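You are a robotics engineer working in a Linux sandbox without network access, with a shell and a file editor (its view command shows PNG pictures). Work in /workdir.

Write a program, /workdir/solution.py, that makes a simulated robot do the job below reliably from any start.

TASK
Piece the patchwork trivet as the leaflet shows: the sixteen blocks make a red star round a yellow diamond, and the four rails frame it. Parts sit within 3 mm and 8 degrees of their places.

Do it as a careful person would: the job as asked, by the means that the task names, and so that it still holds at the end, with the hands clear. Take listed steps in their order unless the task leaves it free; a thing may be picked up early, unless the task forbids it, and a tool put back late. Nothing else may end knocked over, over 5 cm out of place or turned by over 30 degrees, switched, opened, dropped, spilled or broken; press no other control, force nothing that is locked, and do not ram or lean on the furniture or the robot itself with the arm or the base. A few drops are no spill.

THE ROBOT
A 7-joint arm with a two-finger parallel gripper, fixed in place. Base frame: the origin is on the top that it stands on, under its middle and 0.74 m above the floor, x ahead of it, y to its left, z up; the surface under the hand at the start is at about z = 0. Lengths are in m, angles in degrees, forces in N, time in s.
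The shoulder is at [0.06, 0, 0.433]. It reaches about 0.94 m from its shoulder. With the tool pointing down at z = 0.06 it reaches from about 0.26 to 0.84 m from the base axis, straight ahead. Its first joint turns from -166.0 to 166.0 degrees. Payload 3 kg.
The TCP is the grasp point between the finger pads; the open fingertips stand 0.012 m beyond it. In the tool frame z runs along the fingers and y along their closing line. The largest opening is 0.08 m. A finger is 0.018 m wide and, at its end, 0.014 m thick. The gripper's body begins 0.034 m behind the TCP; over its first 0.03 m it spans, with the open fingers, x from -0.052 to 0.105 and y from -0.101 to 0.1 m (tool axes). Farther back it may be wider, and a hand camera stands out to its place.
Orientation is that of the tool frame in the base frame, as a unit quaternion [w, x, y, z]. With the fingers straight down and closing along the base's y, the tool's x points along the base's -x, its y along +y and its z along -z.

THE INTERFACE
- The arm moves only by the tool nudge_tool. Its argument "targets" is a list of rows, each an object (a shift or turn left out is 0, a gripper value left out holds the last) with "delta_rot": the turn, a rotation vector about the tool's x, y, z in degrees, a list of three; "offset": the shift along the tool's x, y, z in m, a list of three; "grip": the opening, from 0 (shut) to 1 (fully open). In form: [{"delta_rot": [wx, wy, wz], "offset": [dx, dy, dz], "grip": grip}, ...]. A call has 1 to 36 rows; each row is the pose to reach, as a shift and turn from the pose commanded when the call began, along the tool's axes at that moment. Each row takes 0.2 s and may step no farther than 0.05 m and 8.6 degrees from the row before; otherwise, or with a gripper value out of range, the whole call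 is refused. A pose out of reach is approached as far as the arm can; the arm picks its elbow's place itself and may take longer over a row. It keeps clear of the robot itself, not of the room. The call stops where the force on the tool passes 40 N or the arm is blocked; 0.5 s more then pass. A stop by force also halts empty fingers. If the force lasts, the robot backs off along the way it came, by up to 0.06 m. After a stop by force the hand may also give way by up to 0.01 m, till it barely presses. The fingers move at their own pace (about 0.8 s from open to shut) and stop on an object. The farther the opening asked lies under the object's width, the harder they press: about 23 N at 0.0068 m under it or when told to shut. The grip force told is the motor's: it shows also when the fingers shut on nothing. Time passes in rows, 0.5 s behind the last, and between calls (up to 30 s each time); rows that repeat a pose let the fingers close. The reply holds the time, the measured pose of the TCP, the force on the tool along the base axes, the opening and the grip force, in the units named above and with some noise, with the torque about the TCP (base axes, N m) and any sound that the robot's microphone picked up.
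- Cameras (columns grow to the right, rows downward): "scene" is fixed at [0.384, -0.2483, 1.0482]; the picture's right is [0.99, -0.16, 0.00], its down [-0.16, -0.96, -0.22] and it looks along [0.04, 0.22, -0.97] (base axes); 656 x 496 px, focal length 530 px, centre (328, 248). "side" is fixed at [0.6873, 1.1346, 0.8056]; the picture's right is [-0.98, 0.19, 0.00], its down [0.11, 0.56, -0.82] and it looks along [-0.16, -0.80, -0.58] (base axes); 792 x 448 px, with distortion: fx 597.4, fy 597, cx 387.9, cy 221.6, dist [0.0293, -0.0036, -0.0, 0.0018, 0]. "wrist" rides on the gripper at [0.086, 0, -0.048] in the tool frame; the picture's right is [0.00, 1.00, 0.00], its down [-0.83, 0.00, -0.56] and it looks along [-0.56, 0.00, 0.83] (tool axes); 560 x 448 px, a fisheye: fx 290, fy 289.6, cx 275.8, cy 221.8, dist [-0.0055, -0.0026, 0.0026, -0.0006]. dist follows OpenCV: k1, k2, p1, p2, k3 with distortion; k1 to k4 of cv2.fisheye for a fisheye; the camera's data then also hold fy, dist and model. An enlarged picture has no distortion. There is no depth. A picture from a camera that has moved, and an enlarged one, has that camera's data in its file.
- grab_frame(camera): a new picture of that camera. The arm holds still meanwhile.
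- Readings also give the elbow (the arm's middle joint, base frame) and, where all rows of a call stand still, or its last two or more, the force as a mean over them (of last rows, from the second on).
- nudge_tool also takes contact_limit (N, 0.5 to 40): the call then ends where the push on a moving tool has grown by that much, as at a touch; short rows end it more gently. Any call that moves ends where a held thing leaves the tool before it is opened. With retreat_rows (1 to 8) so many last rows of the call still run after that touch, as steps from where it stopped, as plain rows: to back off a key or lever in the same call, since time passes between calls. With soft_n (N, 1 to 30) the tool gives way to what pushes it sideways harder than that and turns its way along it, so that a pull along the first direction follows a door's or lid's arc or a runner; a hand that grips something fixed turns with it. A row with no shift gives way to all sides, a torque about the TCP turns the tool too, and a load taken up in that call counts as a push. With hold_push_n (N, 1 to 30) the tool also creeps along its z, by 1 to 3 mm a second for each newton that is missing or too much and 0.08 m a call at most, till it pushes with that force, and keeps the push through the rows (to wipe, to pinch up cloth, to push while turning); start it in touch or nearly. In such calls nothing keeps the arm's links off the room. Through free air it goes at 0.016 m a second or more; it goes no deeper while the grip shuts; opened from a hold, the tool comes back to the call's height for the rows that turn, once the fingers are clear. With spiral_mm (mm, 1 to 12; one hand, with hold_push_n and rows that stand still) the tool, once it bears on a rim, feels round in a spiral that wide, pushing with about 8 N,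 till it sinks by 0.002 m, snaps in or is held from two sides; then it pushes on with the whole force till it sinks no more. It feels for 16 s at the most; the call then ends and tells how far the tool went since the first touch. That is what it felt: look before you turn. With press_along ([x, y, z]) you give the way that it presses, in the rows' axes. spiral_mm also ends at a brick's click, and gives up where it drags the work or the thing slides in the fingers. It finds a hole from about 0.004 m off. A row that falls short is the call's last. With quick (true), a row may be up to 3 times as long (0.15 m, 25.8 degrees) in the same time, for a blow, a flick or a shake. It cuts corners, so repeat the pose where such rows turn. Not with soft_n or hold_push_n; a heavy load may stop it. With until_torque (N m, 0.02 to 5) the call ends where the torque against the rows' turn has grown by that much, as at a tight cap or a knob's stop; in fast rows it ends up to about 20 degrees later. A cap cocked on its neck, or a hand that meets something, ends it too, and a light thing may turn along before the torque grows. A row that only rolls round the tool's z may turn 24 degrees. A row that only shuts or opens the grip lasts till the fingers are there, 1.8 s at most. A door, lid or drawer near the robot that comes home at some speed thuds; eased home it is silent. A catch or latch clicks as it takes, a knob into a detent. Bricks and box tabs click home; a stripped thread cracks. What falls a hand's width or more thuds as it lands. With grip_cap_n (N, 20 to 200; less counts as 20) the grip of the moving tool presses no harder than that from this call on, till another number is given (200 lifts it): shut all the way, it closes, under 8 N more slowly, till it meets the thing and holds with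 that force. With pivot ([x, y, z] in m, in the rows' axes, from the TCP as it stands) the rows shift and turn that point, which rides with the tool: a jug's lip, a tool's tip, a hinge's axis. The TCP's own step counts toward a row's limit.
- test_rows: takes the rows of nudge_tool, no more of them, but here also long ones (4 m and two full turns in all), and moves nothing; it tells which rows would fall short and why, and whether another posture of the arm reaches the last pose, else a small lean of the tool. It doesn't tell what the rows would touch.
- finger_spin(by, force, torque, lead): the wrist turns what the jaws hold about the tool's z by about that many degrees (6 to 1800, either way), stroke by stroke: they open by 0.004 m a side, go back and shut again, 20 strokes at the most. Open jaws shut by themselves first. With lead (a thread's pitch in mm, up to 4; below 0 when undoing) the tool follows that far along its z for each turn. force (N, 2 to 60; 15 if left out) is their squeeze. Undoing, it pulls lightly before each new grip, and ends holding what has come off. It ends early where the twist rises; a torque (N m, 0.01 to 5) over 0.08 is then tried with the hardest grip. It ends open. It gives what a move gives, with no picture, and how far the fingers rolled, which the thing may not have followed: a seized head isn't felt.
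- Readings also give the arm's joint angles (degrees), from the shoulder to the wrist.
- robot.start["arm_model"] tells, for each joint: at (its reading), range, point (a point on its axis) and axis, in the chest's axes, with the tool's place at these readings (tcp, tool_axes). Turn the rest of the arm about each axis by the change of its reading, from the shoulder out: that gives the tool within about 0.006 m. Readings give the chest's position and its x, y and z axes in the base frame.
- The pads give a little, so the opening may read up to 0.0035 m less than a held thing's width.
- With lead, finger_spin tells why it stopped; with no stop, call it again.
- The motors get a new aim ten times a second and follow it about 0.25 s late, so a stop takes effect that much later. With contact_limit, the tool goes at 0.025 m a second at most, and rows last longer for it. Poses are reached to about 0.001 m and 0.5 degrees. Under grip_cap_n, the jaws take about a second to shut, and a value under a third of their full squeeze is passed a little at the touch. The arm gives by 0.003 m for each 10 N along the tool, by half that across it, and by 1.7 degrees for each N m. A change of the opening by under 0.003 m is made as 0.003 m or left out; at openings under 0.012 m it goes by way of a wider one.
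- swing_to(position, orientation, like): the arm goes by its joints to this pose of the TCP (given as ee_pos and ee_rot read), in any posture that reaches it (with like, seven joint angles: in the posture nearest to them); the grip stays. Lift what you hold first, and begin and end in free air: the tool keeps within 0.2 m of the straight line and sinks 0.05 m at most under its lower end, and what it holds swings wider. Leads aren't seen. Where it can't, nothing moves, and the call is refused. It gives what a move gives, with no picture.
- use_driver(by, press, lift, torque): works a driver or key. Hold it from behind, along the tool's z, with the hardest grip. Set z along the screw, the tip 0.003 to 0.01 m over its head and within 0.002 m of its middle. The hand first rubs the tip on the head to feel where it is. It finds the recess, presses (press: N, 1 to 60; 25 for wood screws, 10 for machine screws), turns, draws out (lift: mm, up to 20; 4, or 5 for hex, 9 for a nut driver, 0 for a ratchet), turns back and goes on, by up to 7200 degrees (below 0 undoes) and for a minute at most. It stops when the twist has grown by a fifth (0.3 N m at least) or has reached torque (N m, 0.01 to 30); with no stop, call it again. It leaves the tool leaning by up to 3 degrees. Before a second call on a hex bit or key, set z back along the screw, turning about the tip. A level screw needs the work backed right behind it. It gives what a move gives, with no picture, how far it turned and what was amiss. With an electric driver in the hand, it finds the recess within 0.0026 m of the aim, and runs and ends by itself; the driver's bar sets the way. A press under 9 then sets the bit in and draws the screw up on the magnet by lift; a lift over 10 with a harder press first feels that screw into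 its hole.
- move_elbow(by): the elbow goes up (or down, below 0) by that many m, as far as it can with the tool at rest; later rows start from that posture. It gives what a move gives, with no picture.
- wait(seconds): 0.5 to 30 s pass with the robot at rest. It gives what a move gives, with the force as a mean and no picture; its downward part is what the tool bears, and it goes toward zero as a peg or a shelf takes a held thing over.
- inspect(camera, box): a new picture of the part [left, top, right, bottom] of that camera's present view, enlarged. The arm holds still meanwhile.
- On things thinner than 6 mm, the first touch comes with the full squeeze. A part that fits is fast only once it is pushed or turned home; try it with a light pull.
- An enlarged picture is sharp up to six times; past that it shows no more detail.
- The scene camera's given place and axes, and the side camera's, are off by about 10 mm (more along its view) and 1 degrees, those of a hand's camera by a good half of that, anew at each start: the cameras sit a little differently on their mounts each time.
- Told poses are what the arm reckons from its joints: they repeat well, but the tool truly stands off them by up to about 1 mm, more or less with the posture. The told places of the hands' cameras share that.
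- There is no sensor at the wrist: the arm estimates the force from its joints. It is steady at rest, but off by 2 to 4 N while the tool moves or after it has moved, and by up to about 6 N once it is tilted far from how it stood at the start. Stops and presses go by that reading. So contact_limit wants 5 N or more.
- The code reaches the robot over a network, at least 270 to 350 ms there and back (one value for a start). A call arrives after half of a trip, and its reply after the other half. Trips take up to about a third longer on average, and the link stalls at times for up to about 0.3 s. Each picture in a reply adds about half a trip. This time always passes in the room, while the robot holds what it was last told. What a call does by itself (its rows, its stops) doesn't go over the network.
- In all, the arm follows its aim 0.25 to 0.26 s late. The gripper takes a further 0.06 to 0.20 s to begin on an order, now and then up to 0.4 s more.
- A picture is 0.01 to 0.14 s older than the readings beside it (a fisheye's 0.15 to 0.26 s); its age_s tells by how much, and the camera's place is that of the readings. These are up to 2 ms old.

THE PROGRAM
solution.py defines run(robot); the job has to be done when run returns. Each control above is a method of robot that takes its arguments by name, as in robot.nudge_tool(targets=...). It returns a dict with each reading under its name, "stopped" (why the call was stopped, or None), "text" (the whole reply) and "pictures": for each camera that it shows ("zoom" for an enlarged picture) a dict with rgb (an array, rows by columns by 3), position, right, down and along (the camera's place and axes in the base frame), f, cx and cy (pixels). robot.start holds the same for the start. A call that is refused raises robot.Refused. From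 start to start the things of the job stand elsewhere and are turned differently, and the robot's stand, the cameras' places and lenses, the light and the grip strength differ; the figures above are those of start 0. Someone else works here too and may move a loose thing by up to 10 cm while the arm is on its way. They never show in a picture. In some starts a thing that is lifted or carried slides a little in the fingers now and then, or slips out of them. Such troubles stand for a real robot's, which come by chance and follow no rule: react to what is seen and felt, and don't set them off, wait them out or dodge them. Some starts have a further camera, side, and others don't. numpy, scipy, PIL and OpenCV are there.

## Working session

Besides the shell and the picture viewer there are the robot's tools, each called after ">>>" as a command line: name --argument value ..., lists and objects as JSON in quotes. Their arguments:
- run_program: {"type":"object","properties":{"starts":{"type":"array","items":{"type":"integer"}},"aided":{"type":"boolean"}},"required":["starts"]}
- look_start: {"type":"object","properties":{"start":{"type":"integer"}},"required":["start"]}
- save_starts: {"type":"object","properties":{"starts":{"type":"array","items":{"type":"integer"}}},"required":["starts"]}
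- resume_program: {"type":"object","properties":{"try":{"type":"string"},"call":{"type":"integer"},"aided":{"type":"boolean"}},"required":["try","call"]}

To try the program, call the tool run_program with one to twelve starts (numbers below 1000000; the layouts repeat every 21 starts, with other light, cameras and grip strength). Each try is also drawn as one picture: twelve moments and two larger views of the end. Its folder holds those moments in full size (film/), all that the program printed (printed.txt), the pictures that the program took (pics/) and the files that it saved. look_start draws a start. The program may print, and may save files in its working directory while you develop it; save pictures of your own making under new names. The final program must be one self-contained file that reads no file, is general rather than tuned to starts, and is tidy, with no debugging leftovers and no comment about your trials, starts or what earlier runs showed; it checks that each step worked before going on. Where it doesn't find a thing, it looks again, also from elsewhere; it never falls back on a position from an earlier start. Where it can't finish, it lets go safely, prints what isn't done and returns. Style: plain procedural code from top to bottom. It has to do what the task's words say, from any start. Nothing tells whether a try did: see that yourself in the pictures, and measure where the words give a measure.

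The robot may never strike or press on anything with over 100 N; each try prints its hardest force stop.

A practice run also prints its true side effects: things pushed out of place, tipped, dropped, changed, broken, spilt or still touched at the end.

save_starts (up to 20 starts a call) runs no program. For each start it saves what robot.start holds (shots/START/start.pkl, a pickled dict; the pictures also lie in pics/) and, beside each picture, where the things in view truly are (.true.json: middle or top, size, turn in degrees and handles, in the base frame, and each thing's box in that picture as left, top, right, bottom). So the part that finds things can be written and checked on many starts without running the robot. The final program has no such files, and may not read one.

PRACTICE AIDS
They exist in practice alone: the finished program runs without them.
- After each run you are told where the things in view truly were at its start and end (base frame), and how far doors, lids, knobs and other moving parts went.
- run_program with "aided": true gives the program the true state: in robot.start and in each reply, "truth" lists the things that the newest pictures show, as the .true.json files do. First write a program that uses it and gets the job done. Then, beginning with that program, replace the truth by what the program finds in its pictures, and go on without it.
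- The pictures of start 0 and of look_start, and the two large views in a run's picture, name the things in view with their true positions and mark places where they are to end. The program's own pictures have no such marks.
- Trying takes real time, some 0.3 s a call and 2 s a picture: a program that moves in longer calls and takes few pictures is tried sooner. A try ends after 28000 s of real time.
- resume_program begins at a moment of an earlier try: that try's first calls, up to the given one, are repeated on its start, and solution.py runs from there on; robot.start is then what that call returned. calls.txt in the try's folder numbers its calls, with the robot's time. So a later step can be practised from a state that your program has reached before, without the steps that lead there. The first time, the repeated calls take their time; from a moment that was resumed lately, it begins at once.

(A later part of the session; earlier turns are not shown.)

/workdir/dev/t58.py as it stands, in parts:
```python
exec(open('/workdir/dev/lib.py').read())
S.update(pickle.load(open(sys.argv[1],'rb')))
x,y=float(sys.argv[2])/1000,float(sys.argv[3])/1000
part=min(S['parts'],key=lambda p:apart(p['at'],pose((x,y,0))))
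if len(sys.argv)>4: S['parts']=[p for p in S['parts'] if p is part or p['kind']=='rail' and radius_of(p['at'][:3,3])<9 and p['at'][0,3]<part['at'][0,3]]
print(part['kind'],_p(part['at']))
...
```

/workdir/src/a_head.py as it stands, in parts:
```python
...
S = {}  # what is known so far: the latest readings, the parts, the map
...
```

```bash
cd /workdir; sed -n 127,345p runs/030_start119/out.txt | grep -v -E "board_is_there|grip_gently -> .True|find_board_again $|measure_grip \(" | cut -c1-190 | head -130
```

```text
 448|  462 fill ('=========', 9, 'blue')
 448|  462 pick ('blue', '(746.1 170.5 23.2 y129.3 t0.0)')
 454|  470 look_at_part -> (True, 'v52', '(747.5 170.4 22.3 y129.0 t0.0)', '0.16')
 466|  484 close_on -> (True, '(747.7 170.2 22.7 y129.0 t0.0)')
 467|  486 pick -> (True, 0.0437, '(746.6 169.8 83.2 y-51.2 t0.3)', '(-0.3 -0.0 6.7 r[  -0.   -0. -180.])')
 475|  491 measure_grip -> (False, 'v53', '(-0.3 -0.0 6.7 r[  -0.   -0. -180.])')
 475|  491 lower_onto_seat -> (False, '(402.9 12.8 68.5 y-135.3 t0.2)', '(0.3 0.4 36.3 y-0.1 t0.2)')
 475|  491 set_aside (402.9 12.8 68.5 y-135.3 t0.2)
 478|  495 STOPPED the held thing left the tool; the commanded pose is now the measured one (402.9 12.6 68.4 y-135.2 t0.3) [1.5, -0.7, 1.5]
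 478|  495 swing raised RuntimeError('the held thing left the tool; the commanded pose is now the measured one')
 478|  495 travel failed the held thing left the tool; the commanded pose is now the measured one (352.9 204.8 75.9 y-120.0 t0.0) [ 35.  28.   0. 157.  -0.  -5. -25.]
 478|  495 set_aside raised RuntimeError('the held thing left the tool; the commanded pose is now the measured one')
 478|  495 recover (402.9 12.6 68.4 y-135.2 t0.3)
 479|  496 search_near (('blue',), array([402.9,  12.6,  68.4]))
 492|  505 tumbled_block -> False
 492|  505 search_near -> ('v56', ['blue(403.8 11.3 27.2 y45.0 t9.3)'])
 500|  514 find_board_again -> (403.3 -19.9 11.4 y-135.0 t0.0)
 500|  514 move_out ('blue', '(403.8 11.3 27.2 y45.0 t9.3)')
 502|  514 pick ('blue', '(403.8 11.3 27.2 y45.0 t9.3)')
 510|  520 look_at_part -> (True, 'v59', '(402.6 13.0 26.7 y45.6 t0.0)', '0.16')
 517|  526 look_at_part -> (False, 'v60', '(402.6 13.0 26.7 y45.6 t0.0)', '0.16')
 520|  528 look_at_part -> (True, 'v61', '(403.0 12.1 26.1 y45.7 t0.0)', '0.21')
 548|  545 close_on -> (True, '(403.3 11.9 25.3 y45.7 t0.0)')
 553|  547 pick -> (True, 0.0447, '(395.1 14.2 89.6 y166.2 t29.9)', '(-12.7 0.0 3.2 r[ -31.3   18.1 -116.8])')
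 553|  547 set_aside (395.1 14.2 89.6 y166.2 t29.9)
 565|  558 set_aside -> ('(320.1 175.7 79.3 y-149.7 t29.8)', 'blue', '(328.4 180.7 14.8 y90.2 t0.0)')
 566|  558 pick ('blue', '(328.4 180.7 14.8 y90.2 t0.0)')
 571|  563 look_at_part -> (True, 'v62', '(336.6 180.8 14.6 y113.2 t0.0)', '0.11')
 574|  565 look_at_part -> (True, 'v63', '(336.5 180.2 14.7 y113.2 t0.0)', '0.14')
 583|  579 close_on -> (True, '(336.5 180.2 14.7 y113.2 t0.0)')
 585|  580 pick -> (True, 0.0437, '(336.2 180.3 76.5 y-156.5 t0.2)', '(-0.2 0.0 6.5 r[ -0.   0. -90.])')
 589|  582 measure_grip -> (True, 'v64', '(0.0 -0.2 6.5 r[ -0.1   0.2 -89.9])')
 594|  586 STOPPED the held thing left the tool; the commanded pose is now the measured one (400.5 -19.3 205.2 y179.1 t19.5) [0.0, 1.1, -1.2]
 594|  586 swing raised RuntimeError('the held thing left the tool; the commanded pose is now the measured one')
 594|  586 travel failed the held thing left the tool; the commanded pose is now the measured one (399.0 -19.9 208.4 y180.0 t20.0) [ -3.   2.  -0. 154.  -1.  45.  -2.]
 599|  590 find_board_again -> (413.5 -24.5 11.4 y-133.1 t0.0)
 603|  593 measure_grip -> (False, 'v68', '(0.0 -0.2 6.5 r[ -0.1   0.2 -89.9])')
 603|  593 lower_onto_seat -> (False, '(413.1 7.9 68.4 y136.7 t0.3)', '(0.2 -0.5 36.5 y-0.0 t0.1)')
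 603|  593 set_aside (413.1 7.9 68.4 y136.7 t0.3)
 611|  604 set_aside raised RuntimeError('the part could not be set down')
 611|  604 recover (338.3 200.5 12.4 y-150.1 t0.0)
 614|  607 search_near (('blue',), array([338.1, 200.3,  62.5]))
 627|  616 tumbled_block -> False
 627|  616 search_near -> ('v71', [])
 628|  616 pick ('blue', '(228.0 -127.8 22.6 y138.1 t0.0)')
 635|  626 look_at_part -> (False, 'v72', '(228.0 -127.8 22.6 y138.1 t0.0)', '0.16')
 638|  628 look_at_part -> (True, 'v73', '(230.7 -128.3 23.3 y138.2 t0.0)', '0.18')
 650|  643 close_on -> (True, '(229.8 -127.5 22.6 y138.2 t0.0)')
 652|  646 pick -> (True, 0.0437, '(278.6 -164.1 67.9 y-41.9 t0.3)', '(-0.0 0.0 6.7 r[  -0.    0. -180.])')
 655|  648 swing raised Refused('it found no way there; nothing moved')
 666|  656 measure_grip -> (True, 'v74', '(0.2 -0.3 6.7 r[ -0.1   0.1 179.8])')
 673|  660 MISS (412.3 8.7 38.3 y-133.0 t0.1) (412.3 8.6 46.3 y-133.0 t0.1) [1.4, -0.3, 2.1]
 677|  662 measure_grip -> (True, 'v76', '(0.3 -0.3 6.7 r[  0.3   0.2 179.8])')
 681|  664 sink_swaying (np.float64(38.3), 0.0015)
 689|  669 sink_swaying -> ('MISS', '(412.8 8.3 46.3 y-132.9 t0.1)', [-1.0, 1.2, 0.2])
 694|  670 measure_grip -> (True, 'v78', '(0.2 -0.3 6.7 r[  0.5   0.3 179.8])')
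 698|  674 sink_swaying (np.float64(38.3), 0.0015)
 708|  679 sink_swaying -> ('MISS', '(413.5 7.6 46.3 y-132.9 t0.1)', [0.6, 0.1, 1.0])
 710|  680 lower_onto_seat -> (False, '(412.5 7.7 67.1 y-133.5 t0.1)', '(-0.7 -0.2 34.9 y-0.3 t0.4)')
 710|  680 set_aside (412.5 7.7 67.1 y-133.5 t0.1)
 724|  692 set_aside -> ('(338.5 200.2 76.6 y-120.0 t0.2)', 'blue', '(339.1 200.1 14.2 y59.8 t0.0)')
 725|  692 pick ('blue', '(339.1 200.1 14.2 y59.8 t0.0)')
 728|  694 look_at_part -> (True, 'v80', '(338.9 199.8 15.4 y60.0 t0.0)', '0.15')
 740|  707 close_on -> (True, '(339.4 200.5 14.3 y60.0 t0.0)')
 742|  709 pick -> (True, 0.0437, '(338.4 199.1 76.9 y-120.0 t0.2)', '(0.5 0.0 6.9 r[   0.    0. -180.])')
 745|  712 STOPPED the held thing left the tool; the commanded pose is now the measured one (413.5 7.9 68.5 y-133.3 t0.4) [-0.1, 0.4, 0.7]
 745|  712 swing raised RuntimeError('the held thing left the tool; the commanded pose is now the measured one')
 745|  712 travel failed the held thing left the tool; the commanded pose is now the measured one (413.2 8.2 68.3 y-133.3 t0.0) [  1.  30.   0. 157.  -0.  -7. -45.]
 745|  712 lower_onto_seat raised RuntimeError('the held thing left the tool; the commanded pose is now the measured one')
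 745|  712 recover (413.5 7.9 68.5 y-133.3 t0.4)
 746|  713 search_near (('blue',), array([413.5,   8. ,  68.6]))
 762|  722 tumbled_block -> (404.5 9.7 29.6 y-131.4 t17.9)
 762|  722 search_near -> ('v83', ['red(441.8 42.9 34.6 y150.3 t6.1)', 'red(474.6 7.0 33.9 y-123.0 t0.0)', 'red(476.8 -54.5 33.9 y56.7 t4.4)'])
 772|  732 find_board_again -> (413.5 -24.2 11.4 y-133.2 t0.0)
 772|  732 move_out ('tumbled', '(404.5 9.7 29.6 y-131.4 t17.9)')
 782|  738 find_board_again -> (413.4 -24.3 11.4 y-133.2 t0.0)
 782|  738 move_out ('red', '(441.8 42.9 34.6 y150.3 t6.1)')
 783|  738 pick ('red', '(441.8 42.9 34.6 y150.3 t6.1)')
 791|  745 look_at_part -> (False, 'v88', '(441.8 42.9 34.6 y150.3 t6.1)', '0.28')
 794|  748 look_at_part -> (True, 'v89', '(444.0 42.9 26.3 y149.8 t0.0)', '0.18')
 805|  758 look_at_part -> (False, 'v90', '(444.0 42.9 26.3 y149.8 t0.0)', '0.18')
 807|  760 look_at_part -> (True, 'v91', '(444.0 41.4 28.4 y149.8 t0.0)', '0.17')
 810|  763 pick -> (False, 0.0, '(447.2 54.3 89.4 y-105.1 t56.6)', None)
 816|  769 find_board_again -> (413.3 -24.3 11.4 y-133.2 t0.0)
 816|  769 move_out ('blue', '(404.9 10.2 34.3 y49.3 t20.9)')
 818|  769 pick ('blue', '(404.9 10.2 34.3 y49.3 t20.9)')
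 826|  778 look_at_part -> (False, 'v94', '(404.9 10.2 34.3 y49.3 t20.9)', '0.19')
 829|  780 look_at_part -> (True, 'v95', '(404.1 10.8 31.8 y49.5 t19.8)', '0.18')
 848|  797 close_on -> (True, '(404.2 10.7 31.5 y49.5 t19.8)')
 851|  799 pick -> (True, 0.0621, '(402.1 10.3 94.6 y100.5 t31.6)', '(-3.3 -0.0 7.5 r[ -5.9  14.2 -44.7])')
 851|  799 set_aside (402.1 10.3 94.6 y100.5 t31.6)
 863|  813 set_aside -> ('(336.9 199.4 77.7 y-135.0 t15.0)', 'blue', '(338.1 200.5 14.0 y179.9 t0.0)')
 868|  818 find_board_again -> (413.4 -23.9 11.4 y-133.1 t0.0)
 868|  818 move_out ('red', '(442.2 43.1 30.5 y150.4 t3.8)')
 869|  818 pick ('red', '(442.2 43.1 30.5 y150.4 t3.8)')
 874|  823 look_at_part -> (True, 'v98', '(443.2 42.9 27.0 y149.7 t1.1)', '0.16')
 890|  837 close_on -> (True, '(444.3 42.2 25.2 y149.7 t0.0)')
 892|  839 pick -> (True, 0.0437, '(442.4 43.4 88.0 y149.6 t0.1)', '(0.6 0.0 6.2 r[ 0.  0. -0.])')
 892|  839 set_aside (442.4 43.4 88.0 y149.6 t0.1)
 899|  845 STOPPED stopped in row 7: the held thing left the tool; the commanded pose is now the measured one (439.3 349.8 45.4 y149.9 t0.2) [2.7, -0.2, 0.3]
 901|  848 set_aside -> ('(438.5 350.5 100.4 y149.9 t0.2)', 'red', '(438.8 350.1 39.1 y149.9 t0.0)')
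 906|  855 find_board_again -> (413.2 -24.2 11.4 y-133.1 t0.0)
 906|  855 move_out ('blue', '(444.5 -24.1 32.1 y-34.3 t0.0)')
 908|  855 pick ('blue', '(444.5 -24.1 32.1 y-34.3 t0.0)')
 915|  862 look_at_part -> (False, 'v101', '(444.5 -24.1 32.1 y-34.3 t0.0)', '0.22')
 917|  864 look_at_part -> (True, 'v102', '(446.6 -23.7 25.5 y-33.4 t0.0)', '0.19')
 921|  867 pick -> (False, 0.0, '(435.6 -23.7 95.9 y176.0 t30.1)', None)
 926|  873 find_board_again -> (413.4 -24.0 11.4 y-133.1 t0.0)
 931|  878 find_board_again -> (413.5 -24.1 11.4 y-133.2 t0.0)
 931|  878 move_out ('red', '(474.9 12.6 31.5 y-123.3 t2.5)')
 932|  878 pick ('red', '(474.9 12.6 31.5 y-123.3 t2.5)')
 937|  883 look_at_part -> (True, 'v107', '(477.3 11.3 27.4 y-122.8 t0.0)', '0.17')
 942|  887 look_at_part -> (True, 'v108', '(478.4 12.8 28.8 y-123.5 t2.1)', '0.20')
 952|  898 close_on -> (False, '(478.8 10.8 25.5 y-123.5 t0.0)')
 959|  905 find_board_again -> (413.4 -24.4 11.4 y-133.2 t0.0)
 959|  905 search_near (('red',), array([478.8,  10.8,  25.5]))
 971|  913 tumbled_block -> False
 971|  913 search_near -> ('v113', ['blue(446.5 -23.5 29.9 y-34.3 t0.0)', 'red(477.3 7.9 33.7 y-123.1 t0.0)', 'red(476.8 -54.5 33.9 y56.7 t4.4)'])
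 971|  913 pick -> (False, 0.0757, '(476.8 14.3 208.6 y120.0 t19.9)', None)
 978|  922 find_board_again -> (413.3 -24.1 11.4 y-133.1 t0.0)
 978|  922 move_out ('blue', '(446.5 -23.5 29.9 y-34.3 t0.0)')
 989|  929 find_board_again -> (413.5 -23.8 11.4 y-133.1 t0.0)
 989|  929 move_out ('red', '(477.3 7.9 33.7 y-123.1 t0.0)')
 990|  929 pick ('red', '(477.3 7.9 33.7 y-123.1 t0.0)')
 996|  936 look_at_part -> (True, 'v118', '(477.9 9.9 26.5 y-122.9 t0.0)', '0.15')
 999|  936 pick -> (False, 0.0, '(477.2 8.6 94.9 y-123.2 t0.3)', None)
1004|  943 find_board_again -> (413.1 -24.2 11.4 y-133.2 t0.0)
1004|  943 move_out ('blue', '(446.5 -23.5 29.9 y-34.3 t0.0)')
1011|  950 find_board_again -> (413.0 -24.2 11.4 y-133.1 t0.0)
1016|  954 find_board_again -> (413.0 -24.1 11.4 y-133.1 t0.0)
```

```bash
cd /workdir; grep -n "=====" runs/030_start134/out.txt | cut -c1-60 | tr '\n' ';' | sed 's/fill (.=========., //g'; echo; grep -c STOPPED runs/030_start134/out.txt; awk "/=========', 16/{p=1} p" runs/030_start134/out.txt | grep -v -E "grip_gently -> .True|find_board_again $|measure_grip \(" | cut -c1-190 | head -70
```

```text
9:  93|   76 0, 'cream');21: 131|  122 1, 'red');33: 167|  160 2, 'red');71: 290|  289 3, 'cream');83: 330|  331 4, 'red');95: 375|  377 5, 'blue');107: 407|  413 6, 'blue');119: 448|  456 7, 'red');131: 487|  499 8, 'red');143: 536|  545 9, 'blue');162: 625|  632 10, 'blue');183: 721|  714 11, 'red');195: 773|  756 12, 'cream');207: 823|  798 13, 'red');219: 861|  835 14, 'red');231: 902|  876 15, 'cream');355:1468| 1261 16, 'rail');469:2107| 1684 17, 'rail');565:2571| 2064 18, 'rail');661:3021| 2418 19, 'rail');765:3502| 2830 11, 'red');777:3541| 2864 14, 'red');795:3608| 2914 16, 'rail');893:4003| 3276 17, 'rail');1143:4841| 4098 18, 'rail');1161:4908| 4155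 19, 'rail');1193:5010| 4247 13, 'red');1364:5456| 4707 16, 'rail');1834:7348| 6104 17, 'rail');
9
1468| 1261 fill ('=========', 16, 'rail')
1475| 1266 board_is_there -> (True, 'v130', '(509.7 23.9 11.7 y-140.4 t0.0)')
1475| 1266 find_board_again -> (509.7 23.9 11.7 y-140.4 t0.0)
1475| 1266 move_out ('red', '(476.4 -49.3 31.4 y-45.9 t0.0)')
1477| 1266 make_room [np.float64(inf), np.float64(0.8), np.float64(0.8), np.float64(1.5)]
1481| 1266 slide_board (array([-28.1,  33.9,   0. ]), '(513.6 150.5 27.7 y106.0 t0.0)')
1492| 1278 board_is_there -> (True, 'v131', '(509.2 24.3 11.7 y-140.2 t0.0)')
1549| 1299 board_is_there -> (True, 'v133', '(490.2 56.4 11.7 y-137.2 t0.0)')
1549| 1299 find_board_again -> (490.2 56.4 11.7 y-137.2 t0.0)
1549| 1299 make_room -> (490.2 56.4 11.7 y-137.2 t0.0)
1549| 1299 pick ('rail', '(282.4 -153.4 21.2 y-46.2 t0.0)')
1556| 1305 look_at_part -> (True, 'v134', '(283.2 -154.7 21.6 y-46.0 t0.0)', '0.11')
1571| 1319 close_on -> (True, '(283.3 -154.4 22.6 y-46.0 t0.0)')
1574| 1322 pick -> (True, 0.0213, '(333.3 -188.9 64.9 y134.0 t0.2)', '(-0.4 0.0 5.5 r[   0.    0. -180.])')
1585| 1328 measure_grip -> (True, 'v135', '(1.3 0.0 5.3 r[  0.1   0.  180. ])')
1588| 1328 board_is_there -> (False, 'v136', '(490.2 56.4 11.7 y-137.2 t0.0)')
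1629| 1350 find_board_again raised RuntimeError('the board is lost')
1629| 1350 lower_onto_seat raised RuntimeError('the board is lost')
1629| 1350 recover (488.0 52.6 209.3 y-120.1 t20.2)
1633| 1352 measure_grip -> (True, 'v145', '(1.0 0.1 5.4 r[  -0.    0. -180.])')
1633| 1352 set_aside (487.9 52.5 209.3 y-120.1 t20.2)
1647| 1365 set_aside -> ('(290.2 256.9 75.0 y-90.0 t0.1)', 'rail', '(290.2 256.7 14.5 y90.0 t0.0)')
1655| 1370 board_is_there -> (True, 'v147', '(490.0 56.9 11.7 y-137.2 t0.0)')
1655| 1370 find_board_again -> (490.0 56.9 11.7 y-137.2 t0.0)
1655| 1370 move_out ('red', '(476.4 -49.3 31.4 y-45.9 t0.0)')
1656| 1370 pick ('red', '(476.4 -49.3 31.4 y-45.9 t0.0)')
1663| 1376 look_at_part -> (False, 'v148', '(476.4 -49.3 31.4 y-45.9 t0.0)', '0.22')
1667| 1379 look_at_part -> (False, 'v149', '(476.4 -49.3 31.4 y-45.9 t0.0)', '0.22')
1668| 1382 search_near (('red',), array([476.4, -49.3,  31.4]))
1683| 1389 tumbled_block -> False
1683| 1389 search_near -> ('v152', [])
1683| 1389 pick -> (False, 0.0, '(474.4 -52.8 208.4 y-119.9 t19.8)', None)
1684| 1389 pick ('rail', '(290.2 256.7 14.5 y90.0 t0.0)')
1693| 1399 look_at_part -> (True, 'v153', '(290.4 257.5 16.9 y90.0 t0.0)', '0.17')
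1708| 1414 close_on -> (True, '(290.6 259.6 14.4 y90.0 t0.0)')
1710| 1416 pick -> (True, 0.0213, '(290.1 257.4 77.4 y-90.2 t0.1)', '(-0.2 0.0 4.3 r[  -0.   -0. -180.])')
1717| 1419 measure_grip -> (True, 'v154', '(3.0 0.0 4.1 r[  0.5   0.  179.9])')
1719| 1419 board_is_there -> (False, 'v155', '(490.0 56.9 11.7 y-137.2 t0.0)')
1756| 1442 find_board_again raised RuntimeError('the board is lost')
1756| 1442 lower_onto_seat raised RuntimeError('the board is lost')
1756| 1442 recover (488.0 53.3 208.3 y-120.1 t20.0)
1760| 1444 measure_grip -> (True, 'v164', '(2.9 0.1 4.3 r[  0.5   0.  180. ])')
1760| 1444 set_aside (488.0 53.3 208.2 y-120.2 t20.0)
1776| 1456 set_aside -> ('(290.1 259.8 73.8 y-90.2 t0.3)', 'rail', '(290.2 256.9 14.3 y89.8 t0.0)')
1776| 1456 pick ('rail', '(290.2 256.9 14.3 y89.8 t0.0)')
1779| 1458 look_at_part -> (True, 'v165', '(290.1 258.2 17.1 y89.7 t0.0)', '0.16')
1791| 1471 close_on -> (True, '(290.2 260.1 14.6 y89.7 t0.0)')
1793| 1473 pick -> (True, 0.0213, '(290.3 258.3 77.5 y-90.2 t0.5)', '(0.4 0.0 4.8 r[   0.   -0. -180.])')
1801| 1478 measure_grip -> (True, 'v166', '(3.5 0.0 4.7 r[  -0.7   -0.  -179.8])')
1803| 1478 board_is_there -> (False, 'v167', '(490.0 56.9 11.7 y-137.2 t0.0)')
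1843| 1501 find_board_again raised RuntimeError('the board is lost')
1843| 1501 lower_onto_seat raised RuntimeError('the board is lost')
1843| 1501 recover (487.7 53.0 208.5 y-120.1 t19.9)
1848| 1503 measure_grip -> (True, 'v176', '(3.4 0.1 4.8 r[  -0.7   -0.  -179.9])')
1848| 1503 set_aside (487.7 52.8 208.4 y-120.1 t19.9)
1862| 1515 set_aside -> ('(289.8 260.1 76.5 y-90.2 t0.3)', 'rail', '(289.9 257.1 16.1 y90.0 t0.0)')
1863| 1515 pick ('rail', '(289.9 257.1 16.1 y90.0 t0.0)')
1866| 1517 look_at_part -> (True, 'v177', '(289.8 258.7 17.1 y89.7 t0.0)', '0.17')
1879| 1531 close_on -> (True, '(290.0 260.7 14.5 y89.7 t0.0)')
1882| 1533 pick -> (True, 0.0213, '(290.5 258.1 76.9 y-90.2 t0.3)', '(-0.3 -0.0 5.1 r[  -0.   -0. -180.])')
1889| 1538 measure_grip -> (True, 'v178', '(2.6 0.0 6.0 r[  0.6   0.  179.9])')
1892| 1538 board_is_there -> (False, 'v179', '(490.0 56.9 11.7 y-137.2 t0.0)')
1931| 1561 find_board_again raised RuntimeError('the board is lost')
1931| 1561 lower_onto_seat raised RuntimeError('the board is lost')
1931| 1561 recover (488.5 52.8 209.0 y-120.0 t19.8)
1935| 1563 measure_grip -> (True, 'v188', '(1.7 0.1 9.0 r[  1.3  -0.  179.9])')
1935| 1563 set_aside (488.5 52.9 209.0 y-120.1 t19.8)
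1949| 1575 set_aside -> ('(289.8 258.3 78.0 y-90.2 t1.0)', 'rail', '(290.4 256.9 14.2 y89.8 t0.0)')
1950| 1575 pick ('rail', '(290.4 256.9 14.2 y89.8 t0.0)')
1953| 1577 look_at_part -> (True, 'v189', '(290.1 258.3 17.3 y89.9 t0.0)', '0.18')
```

```bash
cd /workdir; awk "/=========', 14/{p=1} p" runs/030_start116/out.txt | grep -v -E "board_is_there|grip_gently -> .True|find_board_again $|measure_grip \(" | cut -c1-190 | head -12; python3 - <<'E'
exec(open('/workdir/dev/t58.py').read().replace("x,y=float(sys.argv[2])/1000,float(sys.argv[3])/1000","x,y=.745,.353").replace("sys.argv[1]","'/workdir/runs/030_start116/S.pkl'").replace("len(sys.argv)>4","True"))
E
python3 dev/t59.py 030_start116 030_start119 030_start134
```

```text
 857|  803 fill ('=========', 14, 'red')
 857|  803 move_out ('red', '(746.1 355.6 21.0 y-69.7 t0.0)')
 858|  803 fetch raised RuntimeError('no such part can be reached')
 858|  803 recover (455.2 128.1 87.6 y-136.7 t0.5)
 860|  805 search_everywhere red
 865|  810 find_board_again -> (484.7 61.8 11.5 y-137.0 t0.0)
 905|  842 search_everywhere -> ra(303 -140 22) cr(823 281 20) ra(197 -250 21) ra(232 -213 21) ra(269 -176 22) re(747 356 20)
 905|  842 move_out ('red', '(746.8 356.2 20.2 y-70.6 t0.0)')
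 906|  842 fetch raised RuntimeError('no such part can be reached')
 906|  842 recover (282.6 -413.7 360.1 y-151.4 t25.1)
 912|  853 search_everywhere red
 919|  861 find_board_again -> (484.6 61.8 11.5 y-137.0 t0.0)
red (746.1 355.6 21.0 y-69.7 t0.0)
blow bfloor btall bstand flow ftall fstand arm
pass [1120  960   83 1120 1120  154 1120  583] 1120 34
(732.2 350.4 27.0 y20.3 t40.0) lean dir z [ 0.6  0.2 -0.8] [ 26.   15.4  15.7 491.7  30.   11.4 555.5  61.2] [ 29.  84.  14.  45. 119. -20.  58.]
(732.2 350.4 30.0 y20.3 t40.0) lean dir z [ 0.6  0.2 -0.8] [ 26.   18.4  15.7 491.6  30.   11.4 555.3  62.6] [ 29.  83.  13.  46. 120. -19.  58.]
(739.7 351.0 30.0 y35.3 t40.0) lean dir z [ 0.5  0.4 -0.8] [ 23.8  18.4  10.6 481.3  30.    9.4 549.   57.7] [  18.   74.   10.   81.   -6.  -14. -191.]
(739.7 351.0 27.0 y35.3 t40.0) lean dir z [ 0.5  0.4 -0.8] [ 21.6  15.4  10.5 481.3  30.    9.4 549.1  56.2] [  18.   74.   10.   81.   -6.  -14. -191.]
(734.6 351.3 29.9 y20.3 t30.0) lean dir z [ 0.5  0.2 -0.9] [ 26.   30.3   6.3 500.8  30.    9.9 561.5  51.9] [  33.   70.   -6.   81.   -1.   -1. -167.]
(734.6 351.3 26.9 y20.3 t30.0) lean dir z [ 0.5  0.2 -0.9] [ 26.   27.3   6.3 500.8  30.    9.9 561.6  49.9] [  33.   71.   -6.   81.   -1.   -1. -167.]
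(737.6 349.5 29.6 y35.3 t50.0) lean dir z [ 0.6  0.4 -0.6] [ 22.3   5.9  19.6 468.2  30.   11.1 544.1  68.5] [ 34.  73.  -6.  65. 145.  10.  37.]
(736.3 351.9 29.6 y20.3 t50.0) lean dir z [ 0.7  0.3 -0.6] [ 25.9   5.9  18.3 491.   30.    7.4 557.1  67.2] [ 55.  83. -34.  60. 156.   4.  68.]
(729.8 349.5 29.6 y20.3 t50.0) lean dir z [ 0.7  0.3 -0.6] [ 26.    5.9  25.2 484.   30.   13.3 550.1  73.8] [ 59.  84. -37.  64. 156.   7.  72.]
(743.3 353.6 29.6 y35.3 t50.0) lean dir z [ 0.6  0.4 -0.6] [ 16.8   5.9  12.9 475.   30.    5.7 550.7  61.9] [ 34.  74.  -6.  63. 143.   9.  39.]
(738.7 352.8 27.0 y20.3 t40.0) lean dir z [ 0.6  0.2 -0.8] [ 24.6  15.4   8.9 498.6  30.    5.6 562.4  55. ] [  36.   74.   -9.   81.    6.  -14. -170.]
(738.7 352.8 30.0 y20.3 t40.0) lean dir z [ 0.6  0.2 -0.8] [ 26.   18.4   8.9 498.6  30.    5.6 562.3  56.5] [  36.   74.   -9.   81.    6.  -14. -170.]
(745.4 355.1 30.0 y35.3 t40.0) lean dir z [ 0.5  0.4 -0.8] [ 19.8  18.4   3.9 488.1  30.    4.4 555.7  51.7] [  18.   75.   10.   79.   -6.  -12. -192.]
(745.4 355.1 27.0 y35.3 t40.0) lean dir z [ 0.5  0.4 -0.8] [ 17.3  15.4   3.9 488.1  30.    4.4 555.8  50.1] [  18.   75.   10.   79.   -6.  -12. -192.]
```

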